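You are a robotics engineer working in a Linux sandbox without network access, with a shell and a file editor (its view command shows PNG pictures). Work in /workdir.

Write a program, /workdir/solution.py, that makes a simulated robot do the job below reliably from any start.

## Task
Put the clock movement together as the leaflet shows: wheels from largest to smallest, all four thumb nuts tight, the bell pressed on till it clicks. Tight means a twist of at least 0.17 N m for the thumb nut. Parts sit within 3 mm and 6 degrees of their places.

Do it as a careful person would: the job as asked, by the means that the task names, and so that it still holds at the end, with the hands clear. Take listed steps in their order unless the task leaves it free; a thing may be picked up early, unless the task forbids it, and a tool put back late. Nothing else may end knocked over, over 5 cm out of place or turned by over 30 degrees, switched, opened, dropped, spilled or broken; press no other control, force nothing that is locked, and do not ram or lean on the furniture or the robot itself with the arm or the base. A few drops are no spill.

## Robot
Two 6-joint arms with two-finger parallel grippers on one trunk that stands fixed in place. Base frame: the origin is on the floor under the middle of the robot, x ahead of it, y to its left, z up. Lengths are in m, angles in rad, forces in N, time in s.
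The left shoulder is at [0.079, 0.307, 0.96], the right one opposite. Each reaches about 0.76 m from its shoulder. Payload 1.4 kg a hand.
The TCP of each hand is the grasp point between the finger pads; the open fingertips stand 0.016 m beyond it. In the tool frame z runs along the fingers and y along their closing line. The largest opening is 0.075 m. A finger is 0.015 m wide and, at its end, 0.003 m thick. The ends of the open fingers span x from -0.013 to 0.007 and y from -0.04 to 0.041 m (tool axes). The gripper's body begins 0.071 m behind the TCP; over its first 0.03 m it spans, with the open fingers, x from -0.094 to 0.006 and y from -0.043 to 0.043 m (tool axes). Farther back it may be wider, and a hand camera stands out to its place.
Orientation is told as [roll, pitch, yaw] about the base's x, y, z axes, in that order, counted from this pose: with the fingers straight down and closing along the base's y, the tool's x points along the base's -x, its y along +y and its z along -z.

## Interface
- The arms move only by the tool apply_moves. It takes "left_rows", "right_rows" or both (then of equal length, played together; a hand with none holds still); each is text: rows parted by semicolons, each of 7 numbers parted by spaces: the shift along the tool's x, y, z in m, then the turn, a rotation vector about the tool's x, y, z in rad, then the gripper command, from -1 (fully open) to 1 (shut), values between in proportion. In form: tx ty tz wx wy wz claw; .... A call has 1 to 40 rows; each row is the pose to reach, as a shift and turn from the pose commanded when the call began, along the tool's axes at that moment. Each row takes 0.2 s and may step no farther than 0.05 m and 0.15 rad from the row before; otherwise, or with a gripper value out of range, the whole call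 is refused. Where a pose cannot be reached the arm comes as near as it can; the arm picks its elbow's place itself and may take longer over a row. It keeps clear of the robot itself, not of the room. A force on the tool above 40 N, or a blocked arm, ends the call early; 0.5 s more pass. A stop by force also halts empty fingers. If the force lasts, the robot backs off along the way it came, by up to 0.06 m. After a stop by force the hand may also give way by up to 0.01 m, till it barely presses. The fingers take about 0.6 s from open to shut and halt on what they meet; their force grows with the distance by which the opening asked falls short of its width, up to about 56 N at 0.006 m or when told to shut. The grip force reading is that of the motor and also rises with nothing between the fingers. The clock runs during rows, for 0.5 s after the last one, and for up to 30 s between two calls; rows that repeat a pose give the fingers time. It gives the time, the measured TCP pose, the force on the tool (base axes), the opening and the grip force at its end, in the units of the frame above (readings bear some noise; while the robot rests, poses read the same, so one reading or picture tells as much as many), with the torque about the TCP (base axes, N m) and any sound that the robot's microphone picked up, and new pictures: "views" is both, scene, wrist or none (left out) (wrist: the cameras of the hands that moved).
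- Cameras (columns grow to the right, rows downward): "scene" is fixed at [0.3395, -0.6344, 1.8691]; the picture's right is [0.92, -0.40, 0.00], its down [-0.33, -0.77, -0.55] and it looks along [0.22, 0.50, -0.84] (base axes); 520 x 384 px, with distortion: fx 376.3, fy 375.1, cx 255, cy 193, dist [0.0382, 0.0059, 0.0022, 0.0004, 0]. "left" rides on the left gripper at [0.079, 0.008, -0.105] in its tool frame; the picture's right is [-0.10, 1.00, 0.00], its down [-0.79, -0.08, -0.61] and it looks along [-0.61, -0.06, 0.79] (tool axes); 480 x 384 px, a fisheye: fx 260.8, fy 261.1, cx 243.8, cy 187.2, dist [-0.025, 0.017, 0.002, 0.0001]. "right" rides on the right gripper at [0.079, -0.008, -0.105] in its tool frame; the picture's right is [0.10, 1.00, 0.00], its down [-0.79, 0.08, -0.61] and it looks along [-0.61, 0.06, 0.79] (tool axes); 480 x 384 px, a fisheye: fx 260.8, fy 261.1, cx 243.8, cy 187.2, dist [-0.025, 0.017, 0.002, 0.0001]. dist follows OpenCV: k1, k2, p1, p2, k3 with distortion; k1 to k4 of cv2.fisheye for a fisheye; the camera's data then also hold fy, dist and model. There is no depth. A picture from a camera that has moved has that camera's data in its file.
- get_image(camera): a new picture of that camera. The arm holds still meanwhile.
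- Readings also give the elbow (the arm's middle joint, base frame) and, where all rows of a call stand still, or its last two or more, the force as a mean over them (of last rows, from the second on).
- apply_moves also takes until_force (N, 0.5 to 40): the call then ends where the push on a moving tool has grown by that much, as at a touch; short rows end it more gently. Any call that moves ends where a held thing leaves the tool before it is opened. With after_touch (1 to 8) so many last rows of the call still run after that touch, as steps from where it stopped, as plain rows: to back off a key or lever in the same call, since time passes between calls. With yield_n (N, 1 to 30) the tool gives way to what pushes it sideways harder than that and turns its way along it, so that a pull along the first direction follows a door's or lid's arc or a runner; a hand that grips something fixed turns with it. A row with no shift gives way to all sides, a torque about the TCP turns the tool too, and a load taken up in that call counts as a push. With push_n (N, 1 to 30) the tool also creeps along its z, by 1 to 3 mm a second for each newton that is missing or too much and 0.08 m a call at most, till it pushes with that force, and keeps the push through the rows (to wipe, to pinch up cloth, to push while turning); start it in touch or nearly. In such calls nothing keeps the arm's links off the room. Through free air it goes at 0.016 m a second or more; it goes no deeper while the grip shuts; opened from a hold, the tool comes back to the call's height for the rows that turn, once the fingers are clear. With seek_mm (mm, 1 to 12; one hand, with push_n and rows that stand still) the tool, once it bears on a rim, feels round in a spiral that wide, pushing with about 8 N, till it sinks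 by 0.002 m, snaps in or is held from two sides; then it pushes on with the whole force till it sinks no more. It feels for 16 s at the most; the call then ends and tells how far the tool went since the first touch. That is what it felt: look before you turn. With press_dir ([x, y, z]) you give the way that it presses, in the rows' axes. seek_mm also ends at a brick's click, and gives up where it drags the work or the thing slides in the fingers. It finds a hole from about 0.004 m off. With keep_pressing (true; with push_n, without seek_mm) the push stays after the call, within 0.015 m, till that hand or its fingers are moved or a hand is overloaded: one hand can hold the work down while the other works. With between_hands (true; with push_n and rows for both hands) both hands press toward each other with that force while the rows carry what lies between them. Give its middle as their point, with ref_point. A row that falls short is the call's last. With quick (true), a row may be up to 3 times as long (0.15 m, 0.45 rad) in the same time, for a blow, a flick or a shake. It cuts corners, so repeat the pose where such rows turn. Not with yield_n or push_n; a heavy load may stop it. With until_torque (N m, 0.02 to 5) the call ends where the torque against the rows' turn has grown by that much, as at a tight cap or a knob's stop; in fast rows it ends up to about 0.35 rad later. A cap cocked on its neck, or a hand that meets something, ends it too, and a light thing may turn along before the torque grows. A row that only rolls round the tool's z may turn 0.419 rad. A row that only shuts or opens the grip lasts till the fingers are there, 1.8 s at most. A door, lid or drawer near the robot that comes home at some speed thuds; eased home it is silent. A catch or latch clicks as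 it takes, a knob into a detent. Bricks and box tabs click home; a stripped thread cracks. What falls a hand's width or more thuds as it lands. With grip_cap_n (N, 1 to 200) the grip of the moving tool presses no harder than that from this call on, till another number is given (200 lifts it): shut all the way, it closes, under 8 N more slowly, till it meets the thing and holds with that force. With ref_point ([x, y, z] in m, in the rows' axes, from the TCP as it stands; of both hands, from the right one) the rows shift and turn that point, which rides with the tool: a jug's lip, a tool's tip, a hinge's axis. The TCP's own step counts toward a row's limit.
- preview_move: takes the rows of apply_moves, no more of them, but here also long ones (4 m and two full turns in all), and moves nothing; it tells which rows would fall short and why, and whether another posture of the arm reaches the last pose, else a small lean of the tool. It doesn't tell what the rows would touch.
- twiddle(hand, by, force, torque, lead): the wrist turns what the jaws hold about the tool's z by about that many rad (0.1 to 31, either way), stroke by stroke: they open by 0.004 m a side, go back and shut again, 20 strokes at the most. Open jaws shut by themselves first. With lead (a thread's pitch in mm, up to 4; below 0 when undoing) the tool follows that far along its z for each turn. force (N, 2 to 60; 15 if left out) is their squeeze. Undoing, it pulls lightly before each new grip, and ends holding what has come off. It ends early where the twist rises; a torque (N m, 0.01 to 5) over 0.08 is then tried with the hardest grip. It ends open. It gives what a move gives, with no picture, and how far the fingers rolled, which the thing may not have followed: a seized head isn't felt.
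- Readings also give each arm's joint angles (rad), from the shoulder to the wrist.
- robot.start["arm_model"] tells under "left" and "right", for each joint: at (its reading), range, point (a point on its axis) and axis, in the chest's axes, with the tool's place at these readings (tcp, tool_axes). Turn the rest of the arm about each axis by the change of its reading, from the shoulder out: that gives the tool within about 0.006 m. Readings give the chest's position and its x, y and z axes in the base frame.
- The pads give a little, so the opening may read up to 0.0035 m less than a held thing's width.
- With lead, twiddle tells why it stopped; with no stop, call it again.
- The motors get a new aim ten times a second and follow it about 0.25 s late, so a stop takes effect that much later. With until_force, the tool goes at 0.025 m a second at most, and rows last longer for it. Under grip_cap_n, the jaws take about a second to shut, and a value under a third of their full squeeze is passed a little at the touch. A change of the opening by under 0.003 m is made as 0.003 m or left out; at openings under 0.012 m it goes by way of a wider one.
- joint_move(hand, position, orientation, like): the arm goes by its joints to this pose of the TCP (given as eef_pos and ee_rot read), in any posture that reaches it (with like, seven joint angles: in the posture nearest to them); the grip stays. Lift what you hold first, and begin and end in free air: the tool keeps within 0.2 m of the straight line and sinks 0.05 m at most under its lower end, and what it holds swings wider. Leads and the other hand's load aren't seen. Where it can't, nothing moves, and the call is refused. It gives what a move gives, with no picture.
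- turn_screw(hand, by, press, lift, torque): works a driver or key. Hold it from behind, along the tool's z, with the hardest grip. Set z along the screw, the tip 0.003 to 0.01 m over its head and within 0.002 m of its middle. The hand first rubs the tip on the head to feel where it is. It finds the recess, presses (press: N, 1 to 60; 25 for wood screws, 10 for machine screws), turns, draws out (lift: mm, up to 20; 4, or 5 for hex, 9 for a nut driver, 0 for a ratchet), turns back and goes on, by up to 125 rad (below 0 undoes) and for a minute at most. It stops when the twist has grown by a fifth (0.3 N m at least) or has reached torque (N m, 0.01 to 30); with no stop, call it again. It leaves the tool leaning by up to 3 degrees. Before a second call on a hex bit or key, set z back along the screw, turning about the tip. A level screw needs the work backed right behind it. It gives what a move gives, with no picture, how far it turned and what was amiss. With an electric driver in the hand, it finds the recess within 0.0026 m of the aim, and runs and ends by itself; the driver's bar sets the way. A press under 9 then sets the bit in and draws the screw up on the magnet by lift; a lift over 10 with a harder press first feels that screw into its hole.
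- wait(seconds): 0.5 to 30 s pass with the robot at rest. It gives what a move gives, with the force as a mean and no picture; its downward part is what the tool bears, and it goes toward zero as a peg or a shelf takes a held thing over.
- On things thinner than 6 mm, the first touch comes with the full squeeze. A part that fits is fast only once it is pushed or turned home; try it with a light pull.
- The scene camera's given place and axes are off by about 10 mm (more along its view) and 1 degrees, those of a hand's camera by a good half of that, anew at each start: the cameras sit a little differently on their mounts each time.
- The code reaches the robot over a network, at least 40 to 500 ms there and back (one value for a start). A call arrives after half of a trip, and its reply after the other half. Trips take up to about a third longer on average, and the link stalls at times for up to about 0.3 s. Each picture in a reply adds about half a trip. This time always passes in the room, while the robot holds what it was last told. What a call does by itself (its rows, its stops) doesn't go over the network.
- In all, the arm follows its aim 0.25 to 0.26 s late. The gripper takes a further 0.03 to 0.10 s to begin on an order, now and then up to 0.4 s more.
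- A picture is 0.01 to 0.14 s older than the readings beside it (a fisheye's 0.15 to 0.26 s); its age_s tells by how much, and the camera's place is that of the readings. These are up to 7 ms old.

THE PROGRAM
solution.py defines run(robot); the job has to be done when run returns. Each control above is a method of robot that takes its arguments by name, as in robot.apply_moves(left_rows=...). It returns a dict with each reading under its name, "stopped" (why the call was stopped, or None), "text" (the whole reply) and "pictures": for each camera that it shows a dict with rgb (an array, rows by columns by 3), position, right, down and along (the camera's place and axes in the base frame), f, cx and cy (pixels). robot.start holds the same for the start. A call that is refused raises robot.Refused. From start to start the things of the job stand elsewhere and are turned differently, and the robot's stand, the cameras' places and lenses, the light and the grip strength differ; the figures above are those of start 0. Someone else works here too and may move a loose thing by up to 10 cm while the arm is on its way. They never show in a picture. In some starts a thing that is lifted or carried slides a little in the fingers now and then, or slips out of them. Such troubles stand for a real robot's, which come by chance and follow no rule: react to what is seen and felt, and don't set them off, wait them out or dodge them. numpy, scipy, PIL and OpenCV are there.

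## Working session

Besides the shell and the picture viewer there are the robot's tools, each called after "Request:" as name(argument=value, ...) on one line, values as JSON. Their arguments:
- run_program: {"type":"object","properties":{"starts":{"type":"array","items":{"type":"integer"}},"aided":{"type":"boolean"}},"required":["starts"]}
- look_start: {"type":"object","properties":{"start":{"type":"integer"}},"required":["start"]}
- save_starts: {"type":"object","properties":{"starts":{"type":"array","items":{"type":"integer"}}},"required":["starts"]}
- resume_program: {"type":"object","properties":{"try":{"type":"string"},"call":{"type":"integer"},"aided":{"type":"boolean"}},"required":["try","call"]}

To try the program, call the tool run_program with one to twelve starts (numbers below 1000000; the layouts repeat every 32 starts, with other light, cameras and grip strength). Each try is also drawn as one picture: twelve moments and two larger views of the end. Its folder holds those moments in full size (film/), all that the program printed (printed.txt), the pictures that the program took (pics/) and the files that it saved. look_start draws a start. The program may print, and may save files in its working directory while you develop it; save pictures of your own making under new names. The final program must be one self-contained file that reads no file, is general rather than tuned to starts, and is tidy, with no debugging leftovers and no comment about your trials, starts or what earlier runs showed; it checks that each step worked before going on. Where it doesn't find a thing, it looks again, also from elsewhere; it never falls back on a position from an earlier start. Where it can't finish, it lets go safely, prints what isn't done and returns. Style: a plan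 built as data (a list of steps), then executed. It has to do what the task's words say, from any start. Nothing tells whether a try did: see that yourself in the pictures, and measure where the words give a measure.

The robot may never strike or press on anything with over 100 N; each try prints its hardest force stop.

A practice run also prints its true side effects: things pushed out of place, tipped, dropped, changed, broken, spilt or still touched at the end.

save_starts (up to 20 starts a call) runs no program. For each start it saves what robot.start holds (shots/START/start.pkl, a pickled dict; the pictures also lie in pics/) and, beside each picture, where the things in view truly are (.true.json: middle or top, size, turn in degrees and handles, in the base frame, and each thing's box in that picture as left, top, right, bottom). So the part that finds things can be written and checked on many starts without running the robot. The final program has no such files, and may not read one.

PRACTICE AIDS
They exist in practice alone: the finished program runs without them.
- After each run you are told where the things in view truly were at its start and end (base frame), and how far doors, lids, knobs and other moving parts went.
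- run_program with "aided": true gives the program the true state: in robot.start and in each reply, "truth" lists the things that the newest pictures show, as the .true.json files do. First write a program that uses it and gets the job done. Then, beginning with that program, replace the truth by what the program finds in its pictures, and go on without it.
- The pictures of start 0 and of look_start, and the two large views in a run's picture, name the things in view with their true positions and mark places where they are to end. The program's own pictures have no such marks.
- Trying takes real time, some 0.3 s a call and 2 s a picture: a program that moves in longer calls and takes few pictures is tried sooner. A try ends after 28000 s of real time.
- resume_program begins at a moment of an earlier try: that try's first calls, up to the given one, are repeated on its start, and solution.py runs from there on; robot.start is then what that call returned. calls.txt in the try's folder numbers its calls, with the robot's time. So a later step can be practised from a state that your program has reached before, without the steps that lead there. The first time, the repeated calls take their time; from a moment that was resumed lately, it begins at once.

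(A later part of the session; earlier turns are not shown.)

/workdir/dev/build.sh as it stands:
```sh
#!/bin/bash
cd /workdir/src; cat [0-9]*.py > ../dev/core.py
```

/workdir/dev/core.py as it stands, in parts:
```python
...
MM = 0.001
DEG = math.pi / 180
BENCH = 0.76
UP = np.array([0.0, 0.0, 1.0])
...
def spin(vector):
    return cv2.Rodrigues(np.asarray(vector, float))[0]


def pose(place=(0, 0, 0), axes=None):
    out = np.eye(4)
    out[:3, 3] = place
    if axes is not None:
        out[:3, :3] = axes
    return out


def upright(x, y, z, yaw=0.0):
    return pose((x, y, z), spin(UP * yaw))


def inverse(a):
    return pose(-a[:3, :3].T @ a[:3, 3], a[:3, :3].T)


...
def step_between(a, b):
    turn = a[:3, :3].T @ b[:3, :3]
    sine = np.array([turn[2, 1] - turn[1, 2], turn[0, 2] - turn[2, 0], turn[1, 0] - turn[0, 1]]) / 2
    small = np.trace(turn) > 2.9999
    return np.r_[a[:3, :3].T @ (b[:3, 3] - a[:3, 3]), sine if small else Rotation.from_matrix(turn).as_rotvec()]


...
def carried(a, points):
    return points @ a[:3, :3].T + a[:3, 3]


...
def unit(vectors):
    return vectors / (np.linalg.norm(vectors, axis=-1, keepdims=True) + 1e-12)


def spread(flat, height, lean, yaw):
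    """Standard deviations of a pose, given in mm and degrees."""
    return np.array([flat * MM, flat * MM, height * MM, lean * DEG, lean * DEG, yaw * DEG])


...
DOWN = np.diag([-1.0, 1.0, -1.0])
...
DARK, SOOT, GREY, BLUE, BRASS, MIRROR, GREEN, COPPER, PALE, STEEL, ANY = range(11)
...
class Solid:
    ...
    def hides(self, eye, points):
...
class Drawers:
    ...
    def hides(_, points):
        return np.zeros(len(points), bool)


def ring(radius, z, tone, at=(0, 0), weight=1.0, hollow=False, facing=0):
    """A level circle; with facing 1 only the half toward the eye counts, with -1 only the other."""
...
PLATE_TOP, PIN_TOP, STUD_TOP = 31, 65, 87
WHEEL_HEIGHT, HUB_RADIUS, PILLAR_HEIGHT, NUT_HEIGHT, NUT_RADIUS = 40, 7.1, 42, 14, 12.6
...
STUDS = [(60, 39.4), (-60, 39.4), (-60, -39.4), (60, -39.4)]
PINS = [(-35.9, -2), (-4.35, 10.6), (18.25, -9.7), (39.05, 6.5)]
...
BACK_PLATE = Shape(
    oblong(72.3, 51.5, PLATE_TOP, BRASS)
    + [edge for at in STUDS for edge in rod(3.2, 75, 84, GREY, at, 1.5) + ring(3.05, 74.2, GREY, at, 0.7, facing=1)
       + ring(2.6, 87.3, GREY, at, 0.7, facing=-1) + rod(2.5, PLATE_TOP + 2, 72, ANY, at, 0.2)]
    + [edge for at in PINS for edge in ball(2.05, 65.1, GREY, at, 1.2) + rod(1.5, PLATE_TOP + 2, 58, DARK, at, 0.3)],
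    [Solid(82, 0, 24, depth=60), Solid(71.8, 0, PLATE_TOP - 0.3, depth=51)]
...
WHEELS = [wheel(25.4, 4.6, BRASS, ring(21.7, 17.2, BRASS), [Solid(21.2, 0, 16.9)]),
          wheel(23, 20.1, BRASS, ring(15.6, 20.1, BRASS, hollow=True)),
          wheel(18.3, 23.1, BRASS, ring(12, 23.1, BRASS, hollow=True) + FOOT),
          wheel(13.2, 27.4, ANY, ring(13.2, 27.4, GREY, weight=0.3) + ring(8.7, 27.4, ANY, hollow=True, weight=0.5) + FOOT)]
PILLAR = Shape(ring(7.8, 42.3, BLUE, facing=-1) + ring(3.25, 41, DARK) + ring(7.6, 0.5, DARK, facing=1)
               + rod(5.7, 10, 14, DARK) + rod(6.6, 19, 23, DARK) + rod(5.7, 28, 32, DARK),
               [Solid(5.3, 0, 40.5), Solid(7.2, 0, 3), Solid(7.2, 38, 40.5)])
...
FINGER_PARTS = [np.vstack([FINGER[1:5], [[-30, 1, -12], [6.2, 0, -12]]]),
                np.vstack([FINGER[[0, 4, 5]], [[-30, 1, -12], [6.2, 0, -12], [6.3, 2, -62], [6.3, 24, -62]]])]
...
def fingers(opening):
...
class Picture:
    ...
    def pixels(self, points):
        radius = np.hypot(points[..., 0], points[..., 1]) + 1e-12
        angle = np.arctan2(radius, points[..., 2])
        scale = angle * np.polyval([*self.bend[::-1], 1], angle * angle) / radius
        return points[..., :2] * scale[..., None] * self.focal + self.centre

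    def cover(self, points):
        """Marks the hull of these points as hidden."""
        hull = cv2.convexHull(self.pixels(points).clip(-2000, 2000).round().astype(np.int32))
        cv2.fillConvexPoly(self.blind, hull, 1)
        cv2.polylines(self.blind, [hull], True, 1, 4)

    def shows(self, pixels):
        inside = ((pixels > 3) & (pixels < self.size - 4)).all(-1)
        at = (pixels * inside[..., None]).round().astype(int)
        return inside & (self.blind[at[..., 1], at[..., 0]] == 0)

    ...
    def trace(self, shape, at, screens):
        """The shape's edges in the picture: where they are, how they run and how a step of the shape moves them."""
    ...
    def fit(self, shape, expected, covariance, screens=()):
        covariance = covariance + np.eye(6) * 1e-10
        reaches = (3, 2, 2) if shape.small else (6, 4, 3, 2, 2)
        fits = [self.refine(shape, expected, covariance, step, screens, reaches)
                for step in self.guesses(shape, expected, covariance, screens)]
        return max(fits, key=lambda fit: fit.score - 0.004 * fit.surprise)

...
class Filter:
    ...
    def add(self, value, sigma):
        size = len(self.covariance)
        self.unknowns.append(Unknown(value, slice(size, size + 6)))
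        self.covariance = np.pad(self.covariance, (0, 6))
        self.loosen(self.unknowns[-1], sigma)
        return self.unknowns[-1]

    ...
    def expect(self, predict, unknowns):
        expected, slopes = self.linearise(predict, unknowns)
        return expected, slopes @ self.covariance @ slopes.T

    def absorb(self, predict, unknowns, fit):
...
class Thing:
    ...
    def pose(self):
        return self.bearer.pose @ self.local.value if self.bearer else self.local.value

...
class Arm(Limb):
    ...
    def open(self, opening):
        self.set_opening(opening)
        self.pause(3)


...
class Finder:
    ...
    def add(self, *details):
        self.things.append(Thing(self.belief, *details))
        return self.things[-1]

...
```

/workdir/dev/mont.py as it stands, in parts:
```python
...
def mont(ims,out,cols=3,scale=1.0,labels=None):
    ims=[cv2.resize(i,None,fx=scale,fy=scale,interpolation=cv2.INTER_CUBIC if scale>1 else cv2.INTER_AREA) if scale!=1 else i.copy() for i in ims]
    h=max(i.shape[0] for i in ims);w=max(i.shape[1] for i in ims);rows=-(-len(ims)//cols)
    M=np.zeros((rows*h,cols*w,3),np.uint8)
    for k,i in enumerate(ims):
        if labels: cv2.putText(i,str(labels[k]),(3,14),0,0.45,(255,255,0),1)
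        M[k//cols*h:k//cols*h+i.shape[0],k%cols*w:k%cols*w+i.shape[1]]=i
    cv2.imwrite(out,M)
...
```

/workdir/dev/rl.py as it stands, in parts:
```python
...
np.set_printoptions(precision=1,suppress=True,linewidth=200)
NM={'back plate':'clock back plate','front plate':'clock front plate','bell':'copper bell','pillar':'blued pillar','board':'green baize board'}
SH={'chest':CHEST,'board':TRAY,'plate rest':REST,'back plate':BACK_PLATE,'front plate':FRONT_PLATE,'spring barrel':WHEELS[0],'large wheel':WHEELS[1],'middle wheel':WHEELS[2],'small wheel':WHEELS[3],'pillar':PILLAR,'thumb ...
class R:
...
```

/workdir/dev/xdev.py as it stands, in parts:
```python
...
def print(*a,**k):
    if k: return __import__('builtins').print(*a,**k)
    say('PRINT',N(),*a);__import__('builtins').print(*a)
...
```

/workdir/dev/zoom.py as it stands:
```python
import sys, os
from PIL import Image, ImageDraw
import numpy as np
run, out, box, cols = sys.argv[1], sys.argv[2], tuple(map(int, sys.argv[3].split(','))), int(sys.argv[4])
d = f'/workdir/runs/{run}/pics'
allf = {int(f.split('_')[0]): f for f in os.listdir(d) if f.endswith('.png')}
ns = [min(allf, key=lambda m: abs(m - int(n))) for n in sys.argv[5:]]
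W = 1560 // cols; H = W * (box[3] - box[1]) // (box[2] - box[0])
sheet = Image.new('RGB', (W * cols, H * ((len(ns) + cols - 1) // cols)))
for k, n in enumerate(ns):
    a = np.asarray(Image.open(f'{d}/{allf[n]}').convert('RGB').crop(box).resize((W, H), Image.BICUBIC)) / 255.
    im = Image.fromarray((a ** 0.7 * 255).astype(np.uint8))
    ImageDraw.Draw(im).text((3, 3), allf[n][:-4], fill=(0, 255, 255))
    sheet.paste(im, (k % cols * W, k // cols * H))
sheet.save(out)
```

View /workdir/tmp/a.png

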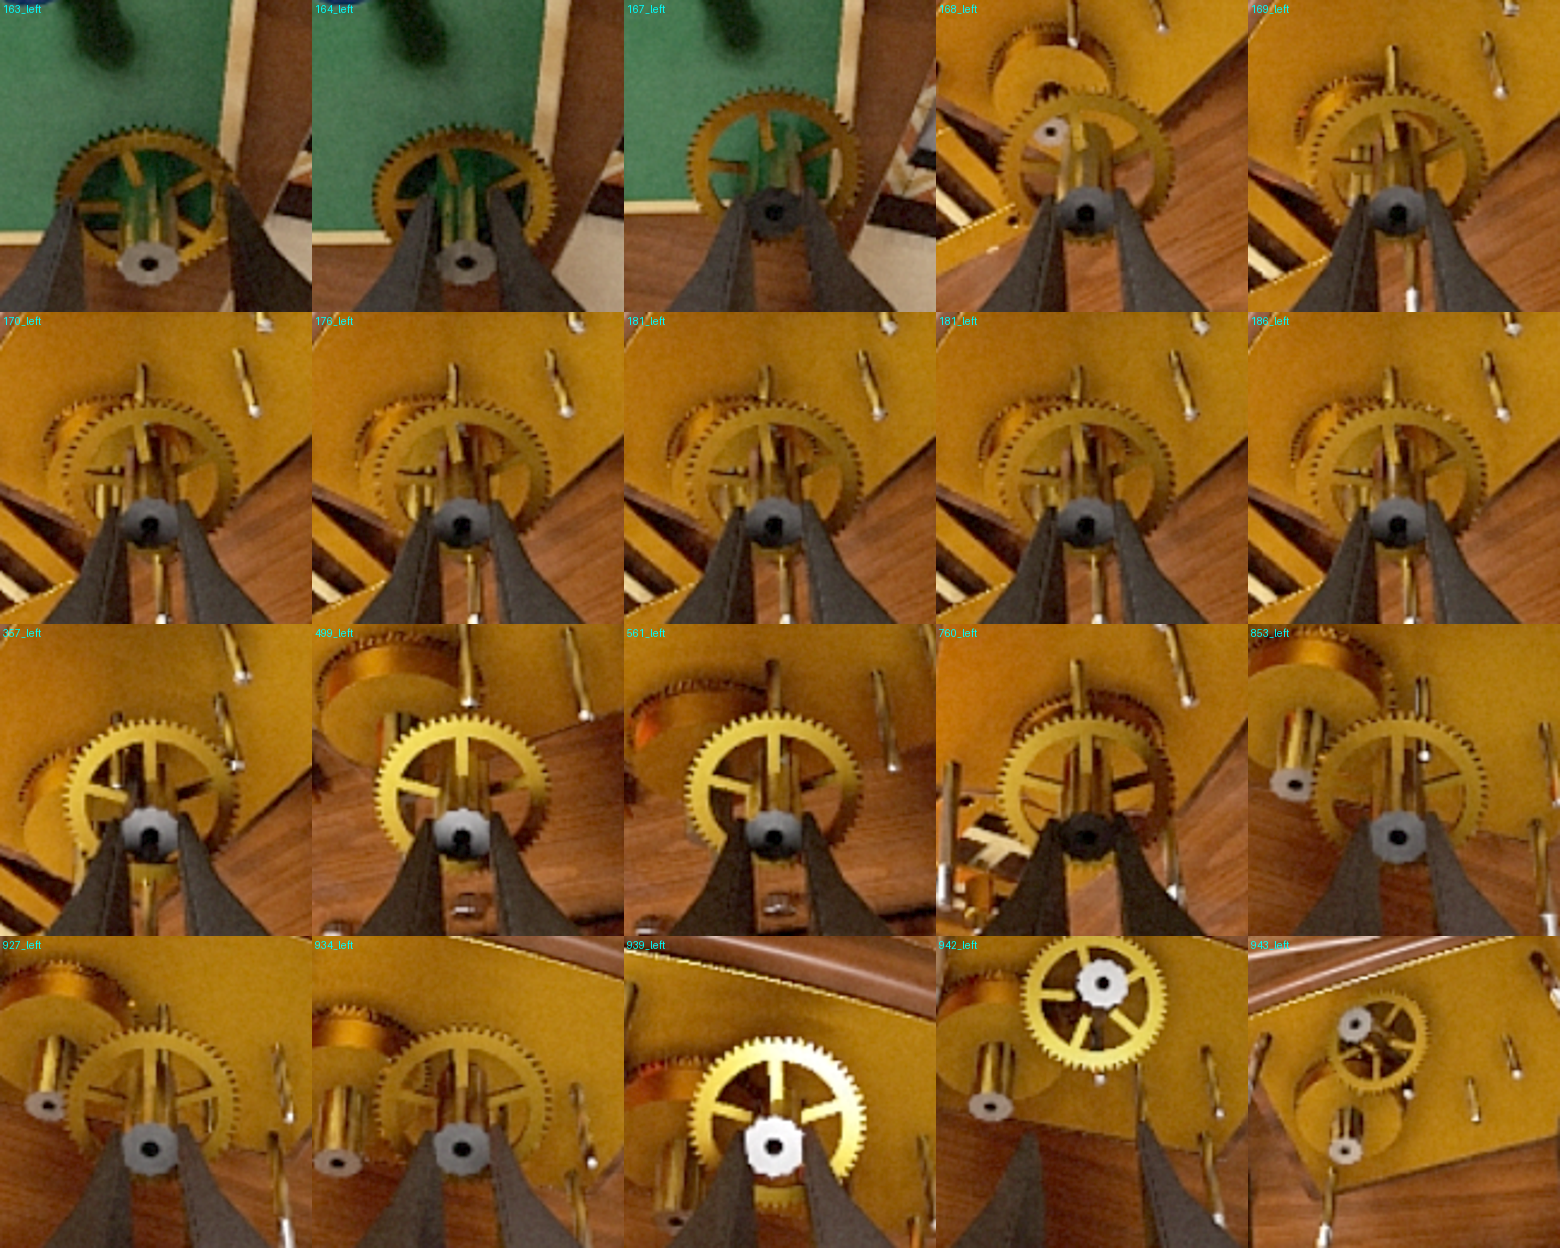

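```bash
cd /workdir; python dev/zoom.py 031_start3205 tmp/a.png 180,80,310,230 6 407 408 410 411 412 413 414 415 416 422 423 424 428 429 430 436 438 442; python dev/zoom.py 031_start3205 tmp/b.png 180,80,310,230 6 372 373 375 376 377 378 379 380 386 388 391 395
```

```text
(no output)
```

View /workdir/tmp/a.png

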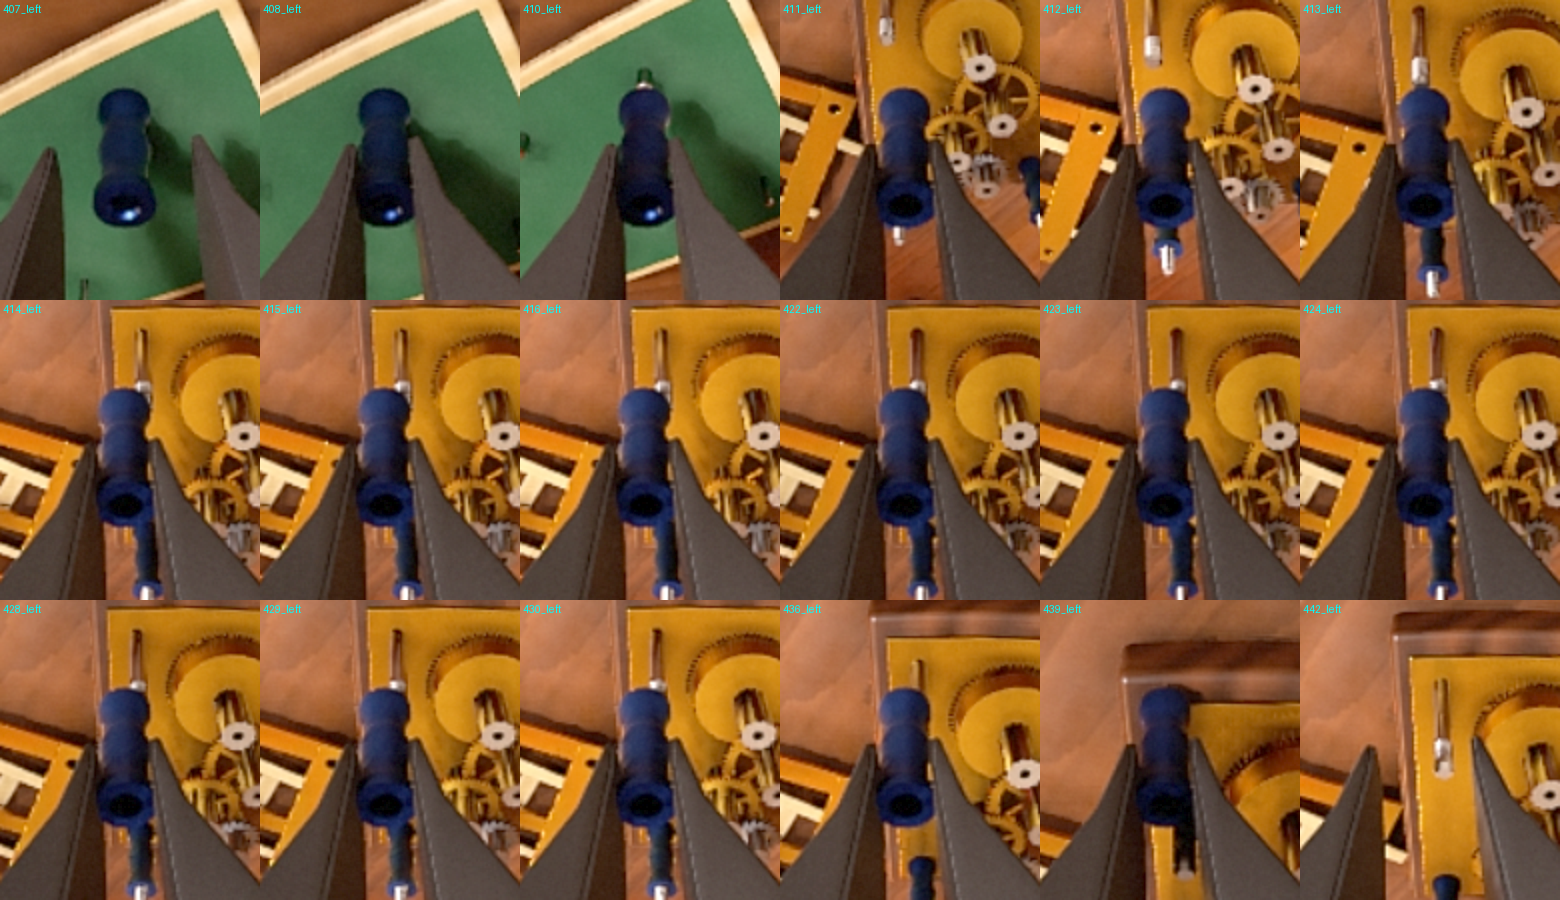

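```bash
cd /workdir/dev; cat viz.py mont.py | head -50; cat ../src/10_math.py | sed -n 1,125p
```

```text
import cv2,numpy as np
from mont import mont
def draw(pic,fits,z=3,box=None,gamma=.75):
    a=pic.rgb[...,::-1];a=(255*(a/max(150,np.percentile(a,99.5))).clip(0,1)**gamma).astype(np.uint8)
    im=cv2.resize(a,None,fx=z,fy=z,interpolation=cv2.INTER_CUBIC);U=[]
    for f in fits:
        d=f.detail
        for uv,w,g in zip(d['pixels'],d['weight'],d['agrees']):
            if w>0:
                p=((uv+.5)*z-.5)*8;cv2.circle(im,(int(p[0]),int(p[1])),7 if z<3 else 9,(0,255,0) if g>.4 else (255,0,255),-1,cv2.LINE_AA,3);U.append(uv)
    if box is None: return im
    if len(box)==2:
        c=((np.min(U,0)+np.max(U,0))/2).astype(int) if U else np.array([240,100]);x=int(np.clip(c[0]-box[0]//2,0,480-box[0]));y=int(np.clip(c[1]-box[1]//2,0,384-box[1]));box=(x,y,x+box[0],y+box[1])
    return im[int(box[1]*z):int(box[3]*z),int(box[0]*z):int(box[2]*z)]
import sys,cv2,numpy as np
def mont(ims,out,cols=3,scale=1.0,labels=None):
    ims=[cv2.resize(i,None,fx=scale,fy=scale,interpolation=cv2.INTER_CUBIC if scale>1 else cv2.INTER_AREA) if scale!=1 else i.copy() for i in ims]
    h=max(i.shape[0] for i in ims);w=max(i.shape[1] for i in ims);rows=-(-len(ims)//cols)
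    M=np.zeros((rows*h,cols*w,3),np.uint8)
    for k,i in enumerate(ims):
        if labels: cv2.putText(i,str(labels[k]),(3,14),0,0.45,(255,255,0),1)
        M[k//cols*h:k//cols*h+i.shape[0],k%cols*w:k%cols*w+i.shape[1]]=i
    cv2.imwrite(out,M)
if __name__=='__main__':
    fs=sys.argv[3:];mont([cv2.imread(f) for f in fs],'/workdir/tmp/m.png',int(sys.argv[1]),float(sys.argv[2]),[f.split('/')[-1] for f in fs])
"""Puts the clock movement together.

The hand cameras fit outline models of the parts to their pictures. One Kalman filter holds the places of the parts
together with the errors of the arms' joint readings, so every move is aimed at what was last seen.
"""
import math
from copy import copy
from dataclasses import dataclass
from functools import lru_cache
from itertools import groupby, takewhile

import cv2
import numpy as np
from scipy.spatial.transform import Rotation

MM = 0.001
DEG = math.pi / 180
BENCH = 0.76
UP = np.array([0.0, 0.0, 1.0])


class Trouble(Exception):
    """A step did not work."""


# ---------------------------------------------------------------- poses (4 x 4 matrices)

def spin(vector):
    return cv2.Rodrigues(np.asarray(vector, float))[0]


def pose(place=(0, 0, 0), axes=None):
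    out = np.eye(4)
    out[:3, 3] = place
    if axes is not None:
        out[:3, :3] = axes
    return out


def upright(x, y, z, yaw=0.0):
    return pose((x, y, z), spin(UP * yaw))


def inverse(a):
    return pose(-a[:3, :3].T @ a[:3, 3], a[:3, :3].T)


def nudged(a, step):
    """The pose after a shift and a turn along its own axes."""
    return a @ pose(step[:3], spin(step[3:]))


def step_between(a, b):
    turn = a[:3, :3].T @ b[:3, :3]
    sine = np.array([turn[2, 1] - turn[1, 2], turn[0, 2] - turn[2, 0], turn[1, 0] - turn[0, 1]]) / 2
    small = np.trace(turn) > 2.9999
    return np.r_[a[:3, :3].T @ (b[:3, 3] - a[:3, 3]), sine if small else Rotation.from_matrix(turn).as_rotvec()]


def shifted(a, by):
    return pose(a[:3, 3] + by, a[:3, :3])


def carried(a, points):
    return points @ a[:3, :3].T + a[:3, 3]


def yaw_of(a):
    return math.atan2(a[1, 0], a[0, 0])


def wrapped(angle, period=2 * math.pi):
    return (angle + period / 2) % period - period / 2


def unit(vectors):
    return vectors / (np.linalg.norm(vectors, axis=-1, keepdims=True) + 1e-12)


def spread(flat, height, lean, yaw):
    """Standard deviations of a pose, given in mm and degrees."""
    return np.array([flat * MM, flat * MM, height * MM, lean * DEG, lean * DEG, yaw * DEG])


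# ---------------------------------------------------------------- the arms' kinematics

DOWN = np.diag([-1.0, 1.0, -1.0])
SHOULDER = {'left': np.array([0.06, 0.3, 0.96]), 'right': np.array([0.06, -0.3, 0.96])}
JOINT_AXES = np.array([[0, 0, 1], [0, 1, 0], [0, 1, 0], [0, 1, 0], [1, 0, 0], [0, 0, 1]], float)
LINKS = np.array([[0.02, 0, 0], [0, 0, 0.264], [-0.06, 0, 0.245], [0, 0, 0.074], [0, 0, 0], [0.044, 0, 0.1663]])
JOINT_LOW = np.array([-2.58, -1.536, 0.035, -1.536, -1.536, -2.059])
JOINT_HIGH = np.array([2.58, 2.059, 3.054, 1.536, 1.536, 2.059])


def tool_pose(side, joints):
    place, axes = SHOULDER[side], np.eye(3)
    for angle, axis, link in zip(joints, JOINT_AXES, LINKS):
        axes = axes @ spin(axis * angle)
        place = place + axes @ link
    return pose(place, axes)


def joints_for(side, tool):
    """The joint angles for a tool pose, and the length by which the arm could stretch farther."""
    axes = tool[:3, :3]
    wrist = tool[:3, 3] - axes @ LINKS[5] - SHOULDER[side]
    swing = math.atan2(wrist[1], wrist[0])
    local = spin(-UP * swing) @ axes
    pitch = math.atan2(local[0, 2], local[2, 2]) % (2 * math.pi)
    out = math.hypot(wrist[0], wrist[1]) - LINKS[0, 0] - LINKS[3, 2] * math.sin(pitch)
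    rise = wrist[2] - LINKS[3, 2] * math.cos(pitch)
    upper, fore, span = LINKS[1, 2], math.hypot(LINKS[2, 0], LINKS[2, 2]), math.hypot(out, rise)
    bend = math.acos(min(1, max(-1, (span ** 2 - upper ** 2 - fore ** 2) / (2 * upper * fore))))
    shoulder = math.atan2(out, rise) - math.atan2(fore * math.sin(bend), upper + fore * math.cos(bend))
    elbow = bend + math.atan2(-LINKS[2, 0], LINKS[2, 2])
    joints = [swing, shoulder, elbow, pitch - shoulder - elbow, -math.asin(min(1, max(-1, local[1, 2]))),
              math.atan2(local[1, 0], local[1, 1])]
    return np.array(joints), upper + fore - span


def hand_pose(place, heading, tilt):
    """The tool at a place, its fingers closing level and leaning from straight down toward the heading."""
    return pose(place, spin(UP * heading) @ spin((0, -tilt, 0)) @ DOWN)
```

```bash
cd /workdir/dev; ./build.sh; cat > u1.py <<'EOF'
"""fit things in pictures of unhooked runs"""
import json,os,sys,cv2,numpy as np
from core import *
from mont import mont
np.set_printoptions(precision=1,suppress=True,linewidth=200)
def load(run,n):
    d=f'/workdir/runs/{run}/pics';f=[f for f in os.listdir(d) if f.endswith('.png') and int(f.split('_')[0])==n][0]
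    data=json.load(open(f'{d}/{f[:-4]}.json'));data['rgb']=cv2.imread(f'{d}/{f}')[...,::-1];side=f.split('_')[1][:-4]
    l,_,r=np.linalg.svd(np.array([data['right'],data['down'],data['along']]).T);return data,side,pose(data['position'],l@r)
def mount0(side):
    s=1 if side=='left' else -1
    l,_,r=np.linalg.svd(np.array([[-.1*s,1,0],[-.79,-.08*s,-.61],[-.61,-.06*s,.79]]).T);return pose((.079,.008*s,-.105),l@r)
def mount(run,side):
    data,_,_=load(run,2 if side=='left' else 4);m=mount0(side)
    b=Filter();u=b.add(m,spread(4,9,.5,.5));q=(lambda:inverse(u.value),[u]);f=Picture(data).fit(fingers(.0749),*b.expect(*q));b.absorb(*q,f);return u.value
def pic(data,m,opening):
    P=Picture(data);tc=inverse(m)
    for side in (1,-1):
        for part in FINGER_PARTS: P.cover(carried(tc,(part*MM+[0,opening/2,0])*[1,side,1]))
    P.blind[295:]=1;return P
def show(P,items,box=(120,20,400,240),z=2):
    a=(255*(P.rgb[...,::-1]/255)**.7).astype(np.uint8);im=cv2.resize(a,None,fx=z,fy=z,interpolation=cv2.INTER_CUBIC)
    for shape,at,scr,col in items:
        px,_,_,_,w=P.trace(shape,at,scr)
        for uv in px[w>0]: p=((uv+.5)*z-.5)*8;cv2.circle(im,(int(p[0]),int(p[1])),8,col,-1,cv2.LINE_AA,3)
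    return im[box[1]*z:box[3]*z,box[0]*z:box[2]*z]
if __name__=='__main__':
    run='031_start3205';m=mount(run,'left');plate=upright(.418,-.05,BENCH,-53*DEG);ims=[];corr=np.eye(4);labels=[]
    for n in 411,412,413,414,422,428,436,439,442:
        data,side,C=load(run,n);P=pic(data,m,.0115 if n<440 else .028);tool=C@inverse(mount0(side));cam=corr@tool@m
        at=inverse(cam)@plate
        def scr(at): return [(s,at@pose(np.array([*p,PLATE_TOP])*MM)) for s,p in list(zip(WHEELS,PINS))+[(PILLAR,q) for q in STUDS[:1]+STUDS[1:2]+STUDS[3:]]]+([(PILLAR,held)] if n<440 else [])
        if n==411:
            held=P.fit(PILLAR,inverse(m)@pose((-.0015-.032*math.sin(.14),0,.0115+.032),spin((0,.14,0))@DOWN),np.diag(spread(2,3,4,.01)**2));print('held',held.score);held=held.pose
        f=P.fit(BACK_PLATE,at,np.diag((spread(12,8,2,3) if n==411 else spread(4,3,1,1))**2),scr(at));f=P.fit(BACK_PLATE,f.pose,np.diag(spread(2,2,1,1)**2),scr(f.pose))
        new=plate@inverse(f.pose);print(n,'%.2f %.2f'%(f.score,f.shown),'step',step_between(at,f.pose)/[MM,MM,MM,DEG,DEG,DEG],'foot',(inverse(f.pose)@held)[:3,3]/MM)
        corr=new@inverse(tool@m);ims.append(show(P,[(BACK_PLATE,f.pose,scr(f.pose),(0,255,0)),(PILLAR,held,(),(255,0,255))],(150,20,410,240)));labels.append(n)
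    mont(ims,'../tmp/a.png',3,1,labels)
EOF
python u1.py
```

```text
held 0.6877437621849305
411 0.61 0.48 step [ 17.6 -11.4  10.2   0.5  -3.1  -2.1] foot [-54.6 -32.4 122.9]
412 0.63 0.48 step [-0.6  0.4 -1.7 -0.1  0.1  0.2] foot [-51.4 -35.8 101.4]
413 0.61 0.48 step [-0.4 -0.4 -0.4  0.  -0.3 -0.1] foot [-52.4 -38.1  89.7]
414 0.60 0.42 step [ 0.7  0.7  0.5 -0.5 -0.3  0.2] foot [-61.6 -45.3  89.3]
422 0.57 0.43 step [ 1.2  0.8 -5.7  1.4  1.3  0.6] foot [-65.5 -42.5  94.7]
428 0.55 0.42 step [-0.7 -0.4  0.4  0.2  0.8 -0. ] foot [-66.6 -42.1  94.7]
436 0.62 0.38 step [-1.8 -1.4  2.  -0.9 -0.5 -0. ] foot [-69.2 -42.4  76. ]
439 0.60 0.39 step [-0.8  1.6  0.5 -1.8 -1.5 -0.6] foot [-68.6 -45.9  27.1]
442 0.65 0.46 step [ 4.5 -0.6 -0.4  2.1  0.8  0.1] foot [-75.1 -44.7  74.1]
```

View /workdir/tmp/a.png

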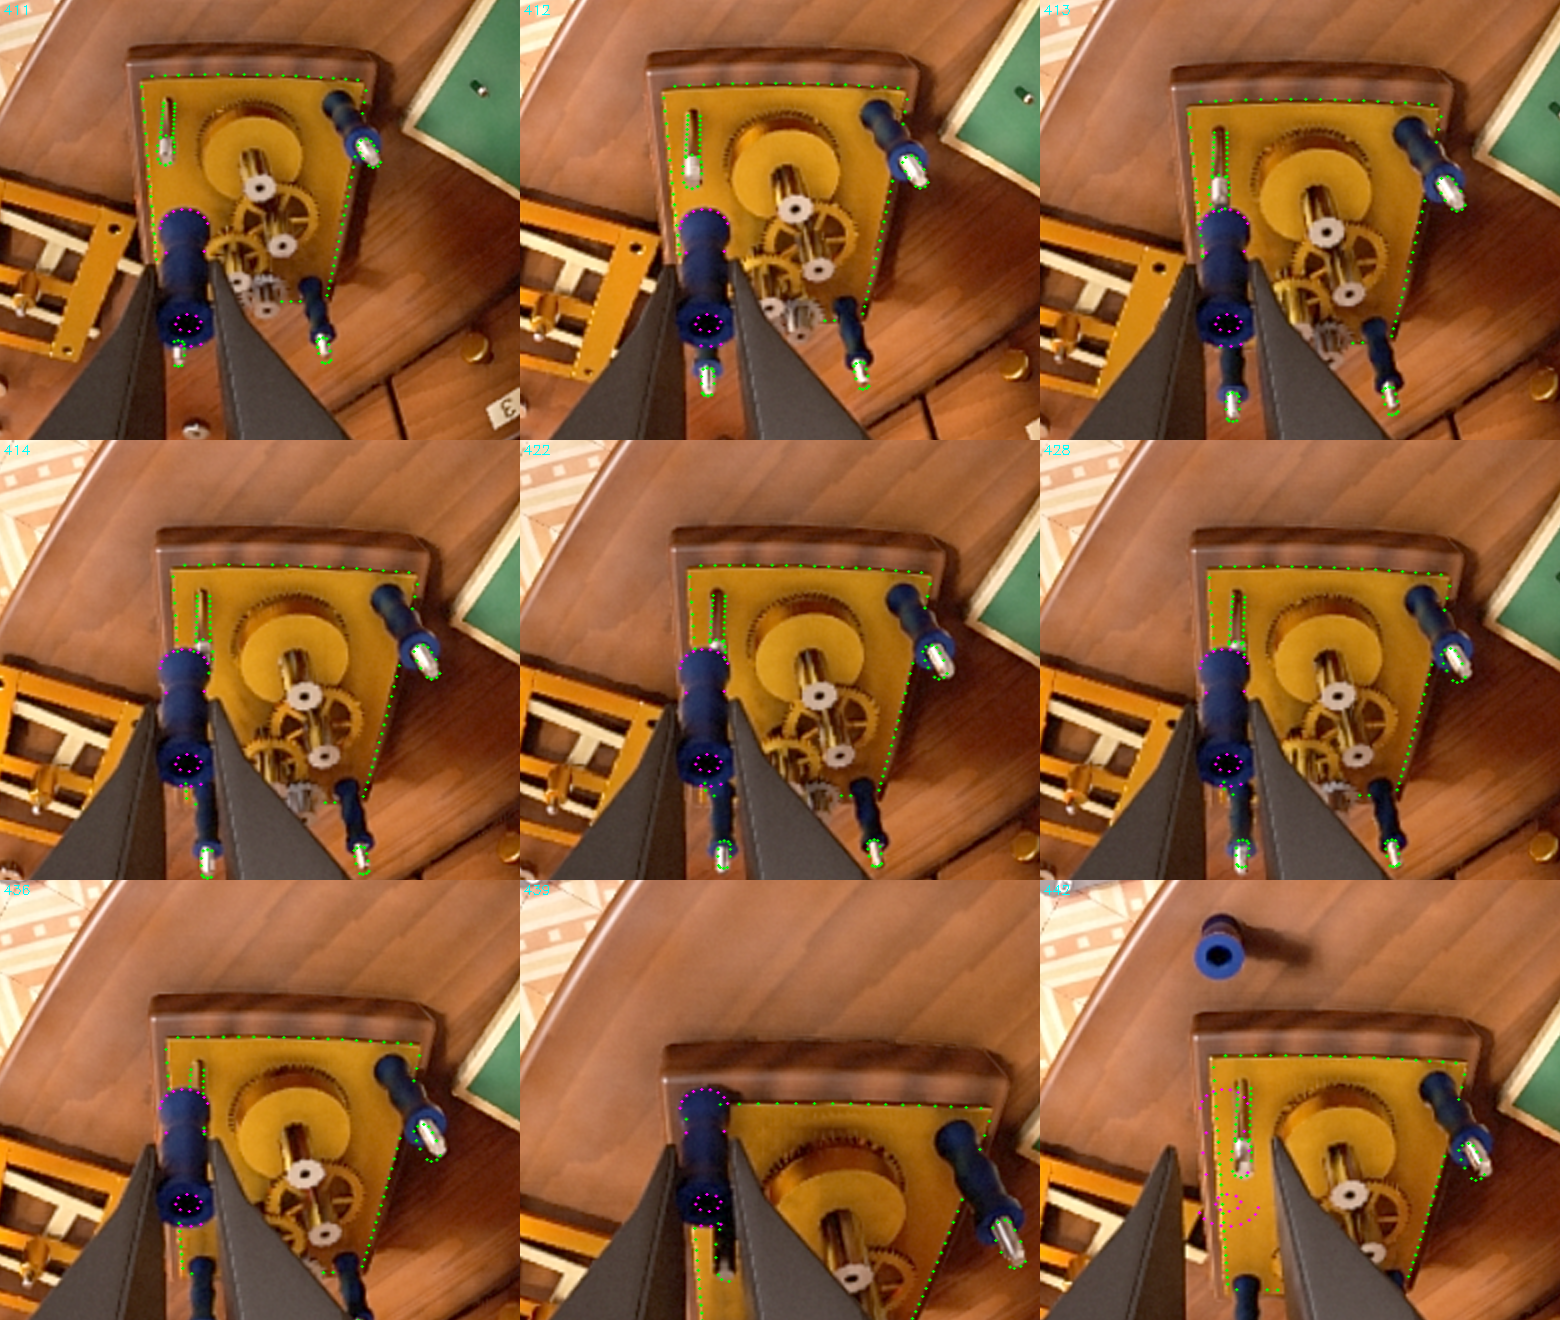

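```bash
cd /workdir; for d in runs/*; do [ -f $d/looks.pkl ] && [ -d $d/pics ] && echo -n "$(basename $d) "; done; echo; df -h /workdir | tail -1
cat > dev/v1.py <<'EOF'
"""colour features at the seats, with and without the thing"""
from rl import *
import sys
def feats(P,at,kind,screens):
    eye=inverse(at)[:3,3];side=unit(np.cross(UP,eye))
    if kind=='p': pts=np.array([side*s*MM+UP*z*MM for s in(-4.5,-3.5,3.5,4.5) for z in np.linspace(3,39,10)])
    else: pts=np.vstack([ring(r,WHEEL_HEIGHT,ANY)[0].points for r in (3.6,4.4,5.2)])*MM
    seen=carried(at,pts);ok=P.shows(P.pixels(seen))
    for o,pl in screens: lo=inverse(pl);ok&=~o.hides(lo[:3,3],carried(lo,seen))
    if ok.mean()<.5: return None
    v=cv2.remap(P.colours,P.pixels(seen[ok]).astype(np.float32)[None],None,cv2.INTER_LINEAR)[0]
    return np.percentile(v[:,2]-v[:,0],[25,50]).tolist()+np.percentile(v[:,2]-v[:,1],[25,50]).tolist()
out=[]
for nm in sys.argv[2:]:
    r=R(nm);ns=sorted(r.looks)
    for a,n in zip(ns,ns[1:]):
        l=r.looks[n]
        if l['closed'] or l['held'] is not None: continue
        names=[t[0] for t in l['things']];ip=names.index('back plate');pl=l['things'][ip]
        if not pl[3] or pl[3][0]<.47: continue
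        after=r.looks[a]['held'] is not None
        P=r.pic(n);C=inverse(l['camera'])
        for kind,seats in ('w',PINS),('p',STUDS):
            for q,s in enumerate(seats):
                seat=pl[1]@pose(np.array([*s,PLATE_TOP])*MM)
                if np.linalg.norm(seat[:3,3]-l['camera'][:3,3])>.33: continue
                on=[k for k,t in enumerate(l['things']) if k!=ip and t[2] and np.linalg.norm(t[1][:3,3]-seat[:3,3])<.005]
                scr=[(r.shape(n,j),C@t[1]) for j,t in enumerate(l['things']) if t[2] and j not in on and j!=ip and np.linalg.norm(t[1][:3,3]-seat[:3,3])<.2]
                sh=PILLAR if kind=='p' else WHEELS[q]
                f=P.fit(sh,C@seat,np.diag(spread(1,2.5,.7,.01)**2),scr+[(BACK_PLATE,C@pl[1])])
                if f.shown<.25: continue
                x=feats(P,f.pose,kind,scr)
                if x: out.append((nm,n,kind,q,bool(on),after and bool(on) and on[0]==r.looks[a]['held'],f.score,*x))
pickle.dump(out,open(sys.argv[1],'wb'))
EOF
cd dev; time (python v1.py ../tmp/f1.pkl $(cd ../runs; ls -d 026_* | head -6) 032_start3205 & python v1.py ../tmp/f2.pkl $(cd ../runs; ls -d 026_* | tail -6) 032_start3208 032_start3209; wait)
cat > v2.py <<'EOF'
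import pickle,numpy as np,glob
np.set_printoptions(precision=2,suppress=True,linewidth=200)
D=sum((pickle.load(open(f,'rb')) for f in glob.glob('../tmp/f?.pkl')),[])
for kind in 'wp':
    for lab,sel in (('off',lambda d:not d[4]),('on',lambda d:d[4]),('just',lambda d:d[5])):
        A=np.array([d[6:] for d in D if d[2]==kind and sel(d)])
        print(kind,lab,len(A))
        for j,nm in enumerate(('score','BR25','BR50','BG25','BG50')): print('   ',nm,np.percentile(A[:,j],[0,1,5,25,50,75,95,99,100]))
EOF
python v2.py
```

```text
024_start173 024_start174 024_start175 024_start176 024_start177 024_start181 024_start182 024_start184 024_start185 024_start186 024_start187 024_start190 025_start185 025_start187 026_start166 026_start173 026_start174 026_start175 026_start176 026_start177 026_start181 026_start182 026_start184 026_start186 026_start187 026_start190 027_start181 028_start181 029_start181 032_start3205 032_start3208 032_start3209 
/dev/vda        252G  6.6G   75G   9% /
w off 1232
    score [0.06 0.11 0.16 0.22 0.27 0.32 0.39 0.44 0.49]
    BR25 [-2.53 -2.26 -2.08 -1.88 -1.66 -1.37 -0.96 -0.66 -0.22]
    BR50 [-2.4  -2.19 -1.96 -1.74 -1.51 -1.26 -0.74 -0.47 -0.2 ]
    BG25 [-1.73 -1.63 -1.53 -1.37 -1.   -0.71 -0.35 -0.15 -0.06]
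    BG50 [-1.63 -1.56 -1.46 -1.19 -0.88 -0.6  -0.2  -0.09 -0.03]
w on 777
    score [0.34 0.36 0.47 0.58 0.63 0.69 0.76 0.81 0.87]
    BR25 [-1.36 -1.17 -0.99 -0.61 -0.41 -0.3  -0.2  -0.13 -0.09]
    BR50 [-1.27 -1.11 -0.9  -0.55 -0.38 -0.29 -0.18 -0.1  -0.07]
    BG25 [-0.83 -0.71 -0.51 -0.27 -0.19 -0.14 -0.09 -0.03 -0.01]
    BG50 [-0.75 -0.63 -0.45 -0.25 -0.18 -0.13 -0.08 -0.02 -0.  ]
w just 60
    score [0.48 0.48 0.49 0.56 0.61 0.66 0.72 0.74 0.77]
    BR25 [-1.03 -0.99 -0.69 -0.43 -0.36 -0.29 -0.2  -0.19 -0.17]
    BR50 [-0.98 -0.94 -0.66 -0.4  -0.33 -0.28 -0.19 -0.16 -0.16]
    BG25 [-0.47 -0.43 -0.34 -0.2  -0.17 -0.14 -0.1  -0.09 -0.08]
    BG50 [-0.45 -0.4  -0.33 -0.19 -0.16 -0.13 -0.09 -0.07 -0.06]
p off 1595
    score [0.09 0.14 0.18 0.23 0.27 0.32 0.38 0.42 0.53]
    BR25 [-2.58 -2.15 -1.98 -1.73 -1.53 -1.35 -1.13 -0.99 -0.35]
    BR50 [-2.39 -1.9  -1.78 -1.51 -1.3  -1.15 -0.94 -0.81 -0.2 ]
    BG25 [-1.91 -1.57 -1.43 -1.22 -0.94 -0.74 -0.58 -0.46 -0.19]
    BG50 [-1.61 -1.35 -1.24 -0.96 -0.71 -0.58 -0.43 -0.31 -0.12]
p on 217
    score [0.37 0.45 0.51 0.58 0.62 0.66 0.72 0.79 0.81]
    BR25 [-0.78 -0.65 -0.49 -0.33 -0.23 -0.09  0.16  0.26  0.36]
    BR50 [-0.38 -0.32 -0.25 -0.11  0.01  0.2   0.47  0.54  0.74]
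    BG25 [-0.35 -0.3  -0.22 -0.12 -0.04  0.1   0.26  0.38  0.4 ]
    BG50 [-0.15 -0.14 -0.07  0.02  0.16  0.3   0.45  0.54  0.66]
p just 55
    score [0.52 0.53 0.54 0.59 0.63 0.66 0.68 0.72 0.73]
    BR25 [-0.64 -0.56 -0.4  -0.28 -0.23 -0.13  0.03  0.13  0.16]
    BR50 [-0.38 -0.36 -0.21 -0.04  0.06  0.19  0.31  0.41  0.45]
    BG25 [-0.31 -0.3  -0.24 -0.12 -0.09  0.02  0.17  0.21  0.24]
    BG50 [-0.15 -0.12 -0.05  0.02  0.14  0.28  0.34  0.39  0.39]
real	1m4.734s
user	1m45.725s
sys	0m0.622s
```

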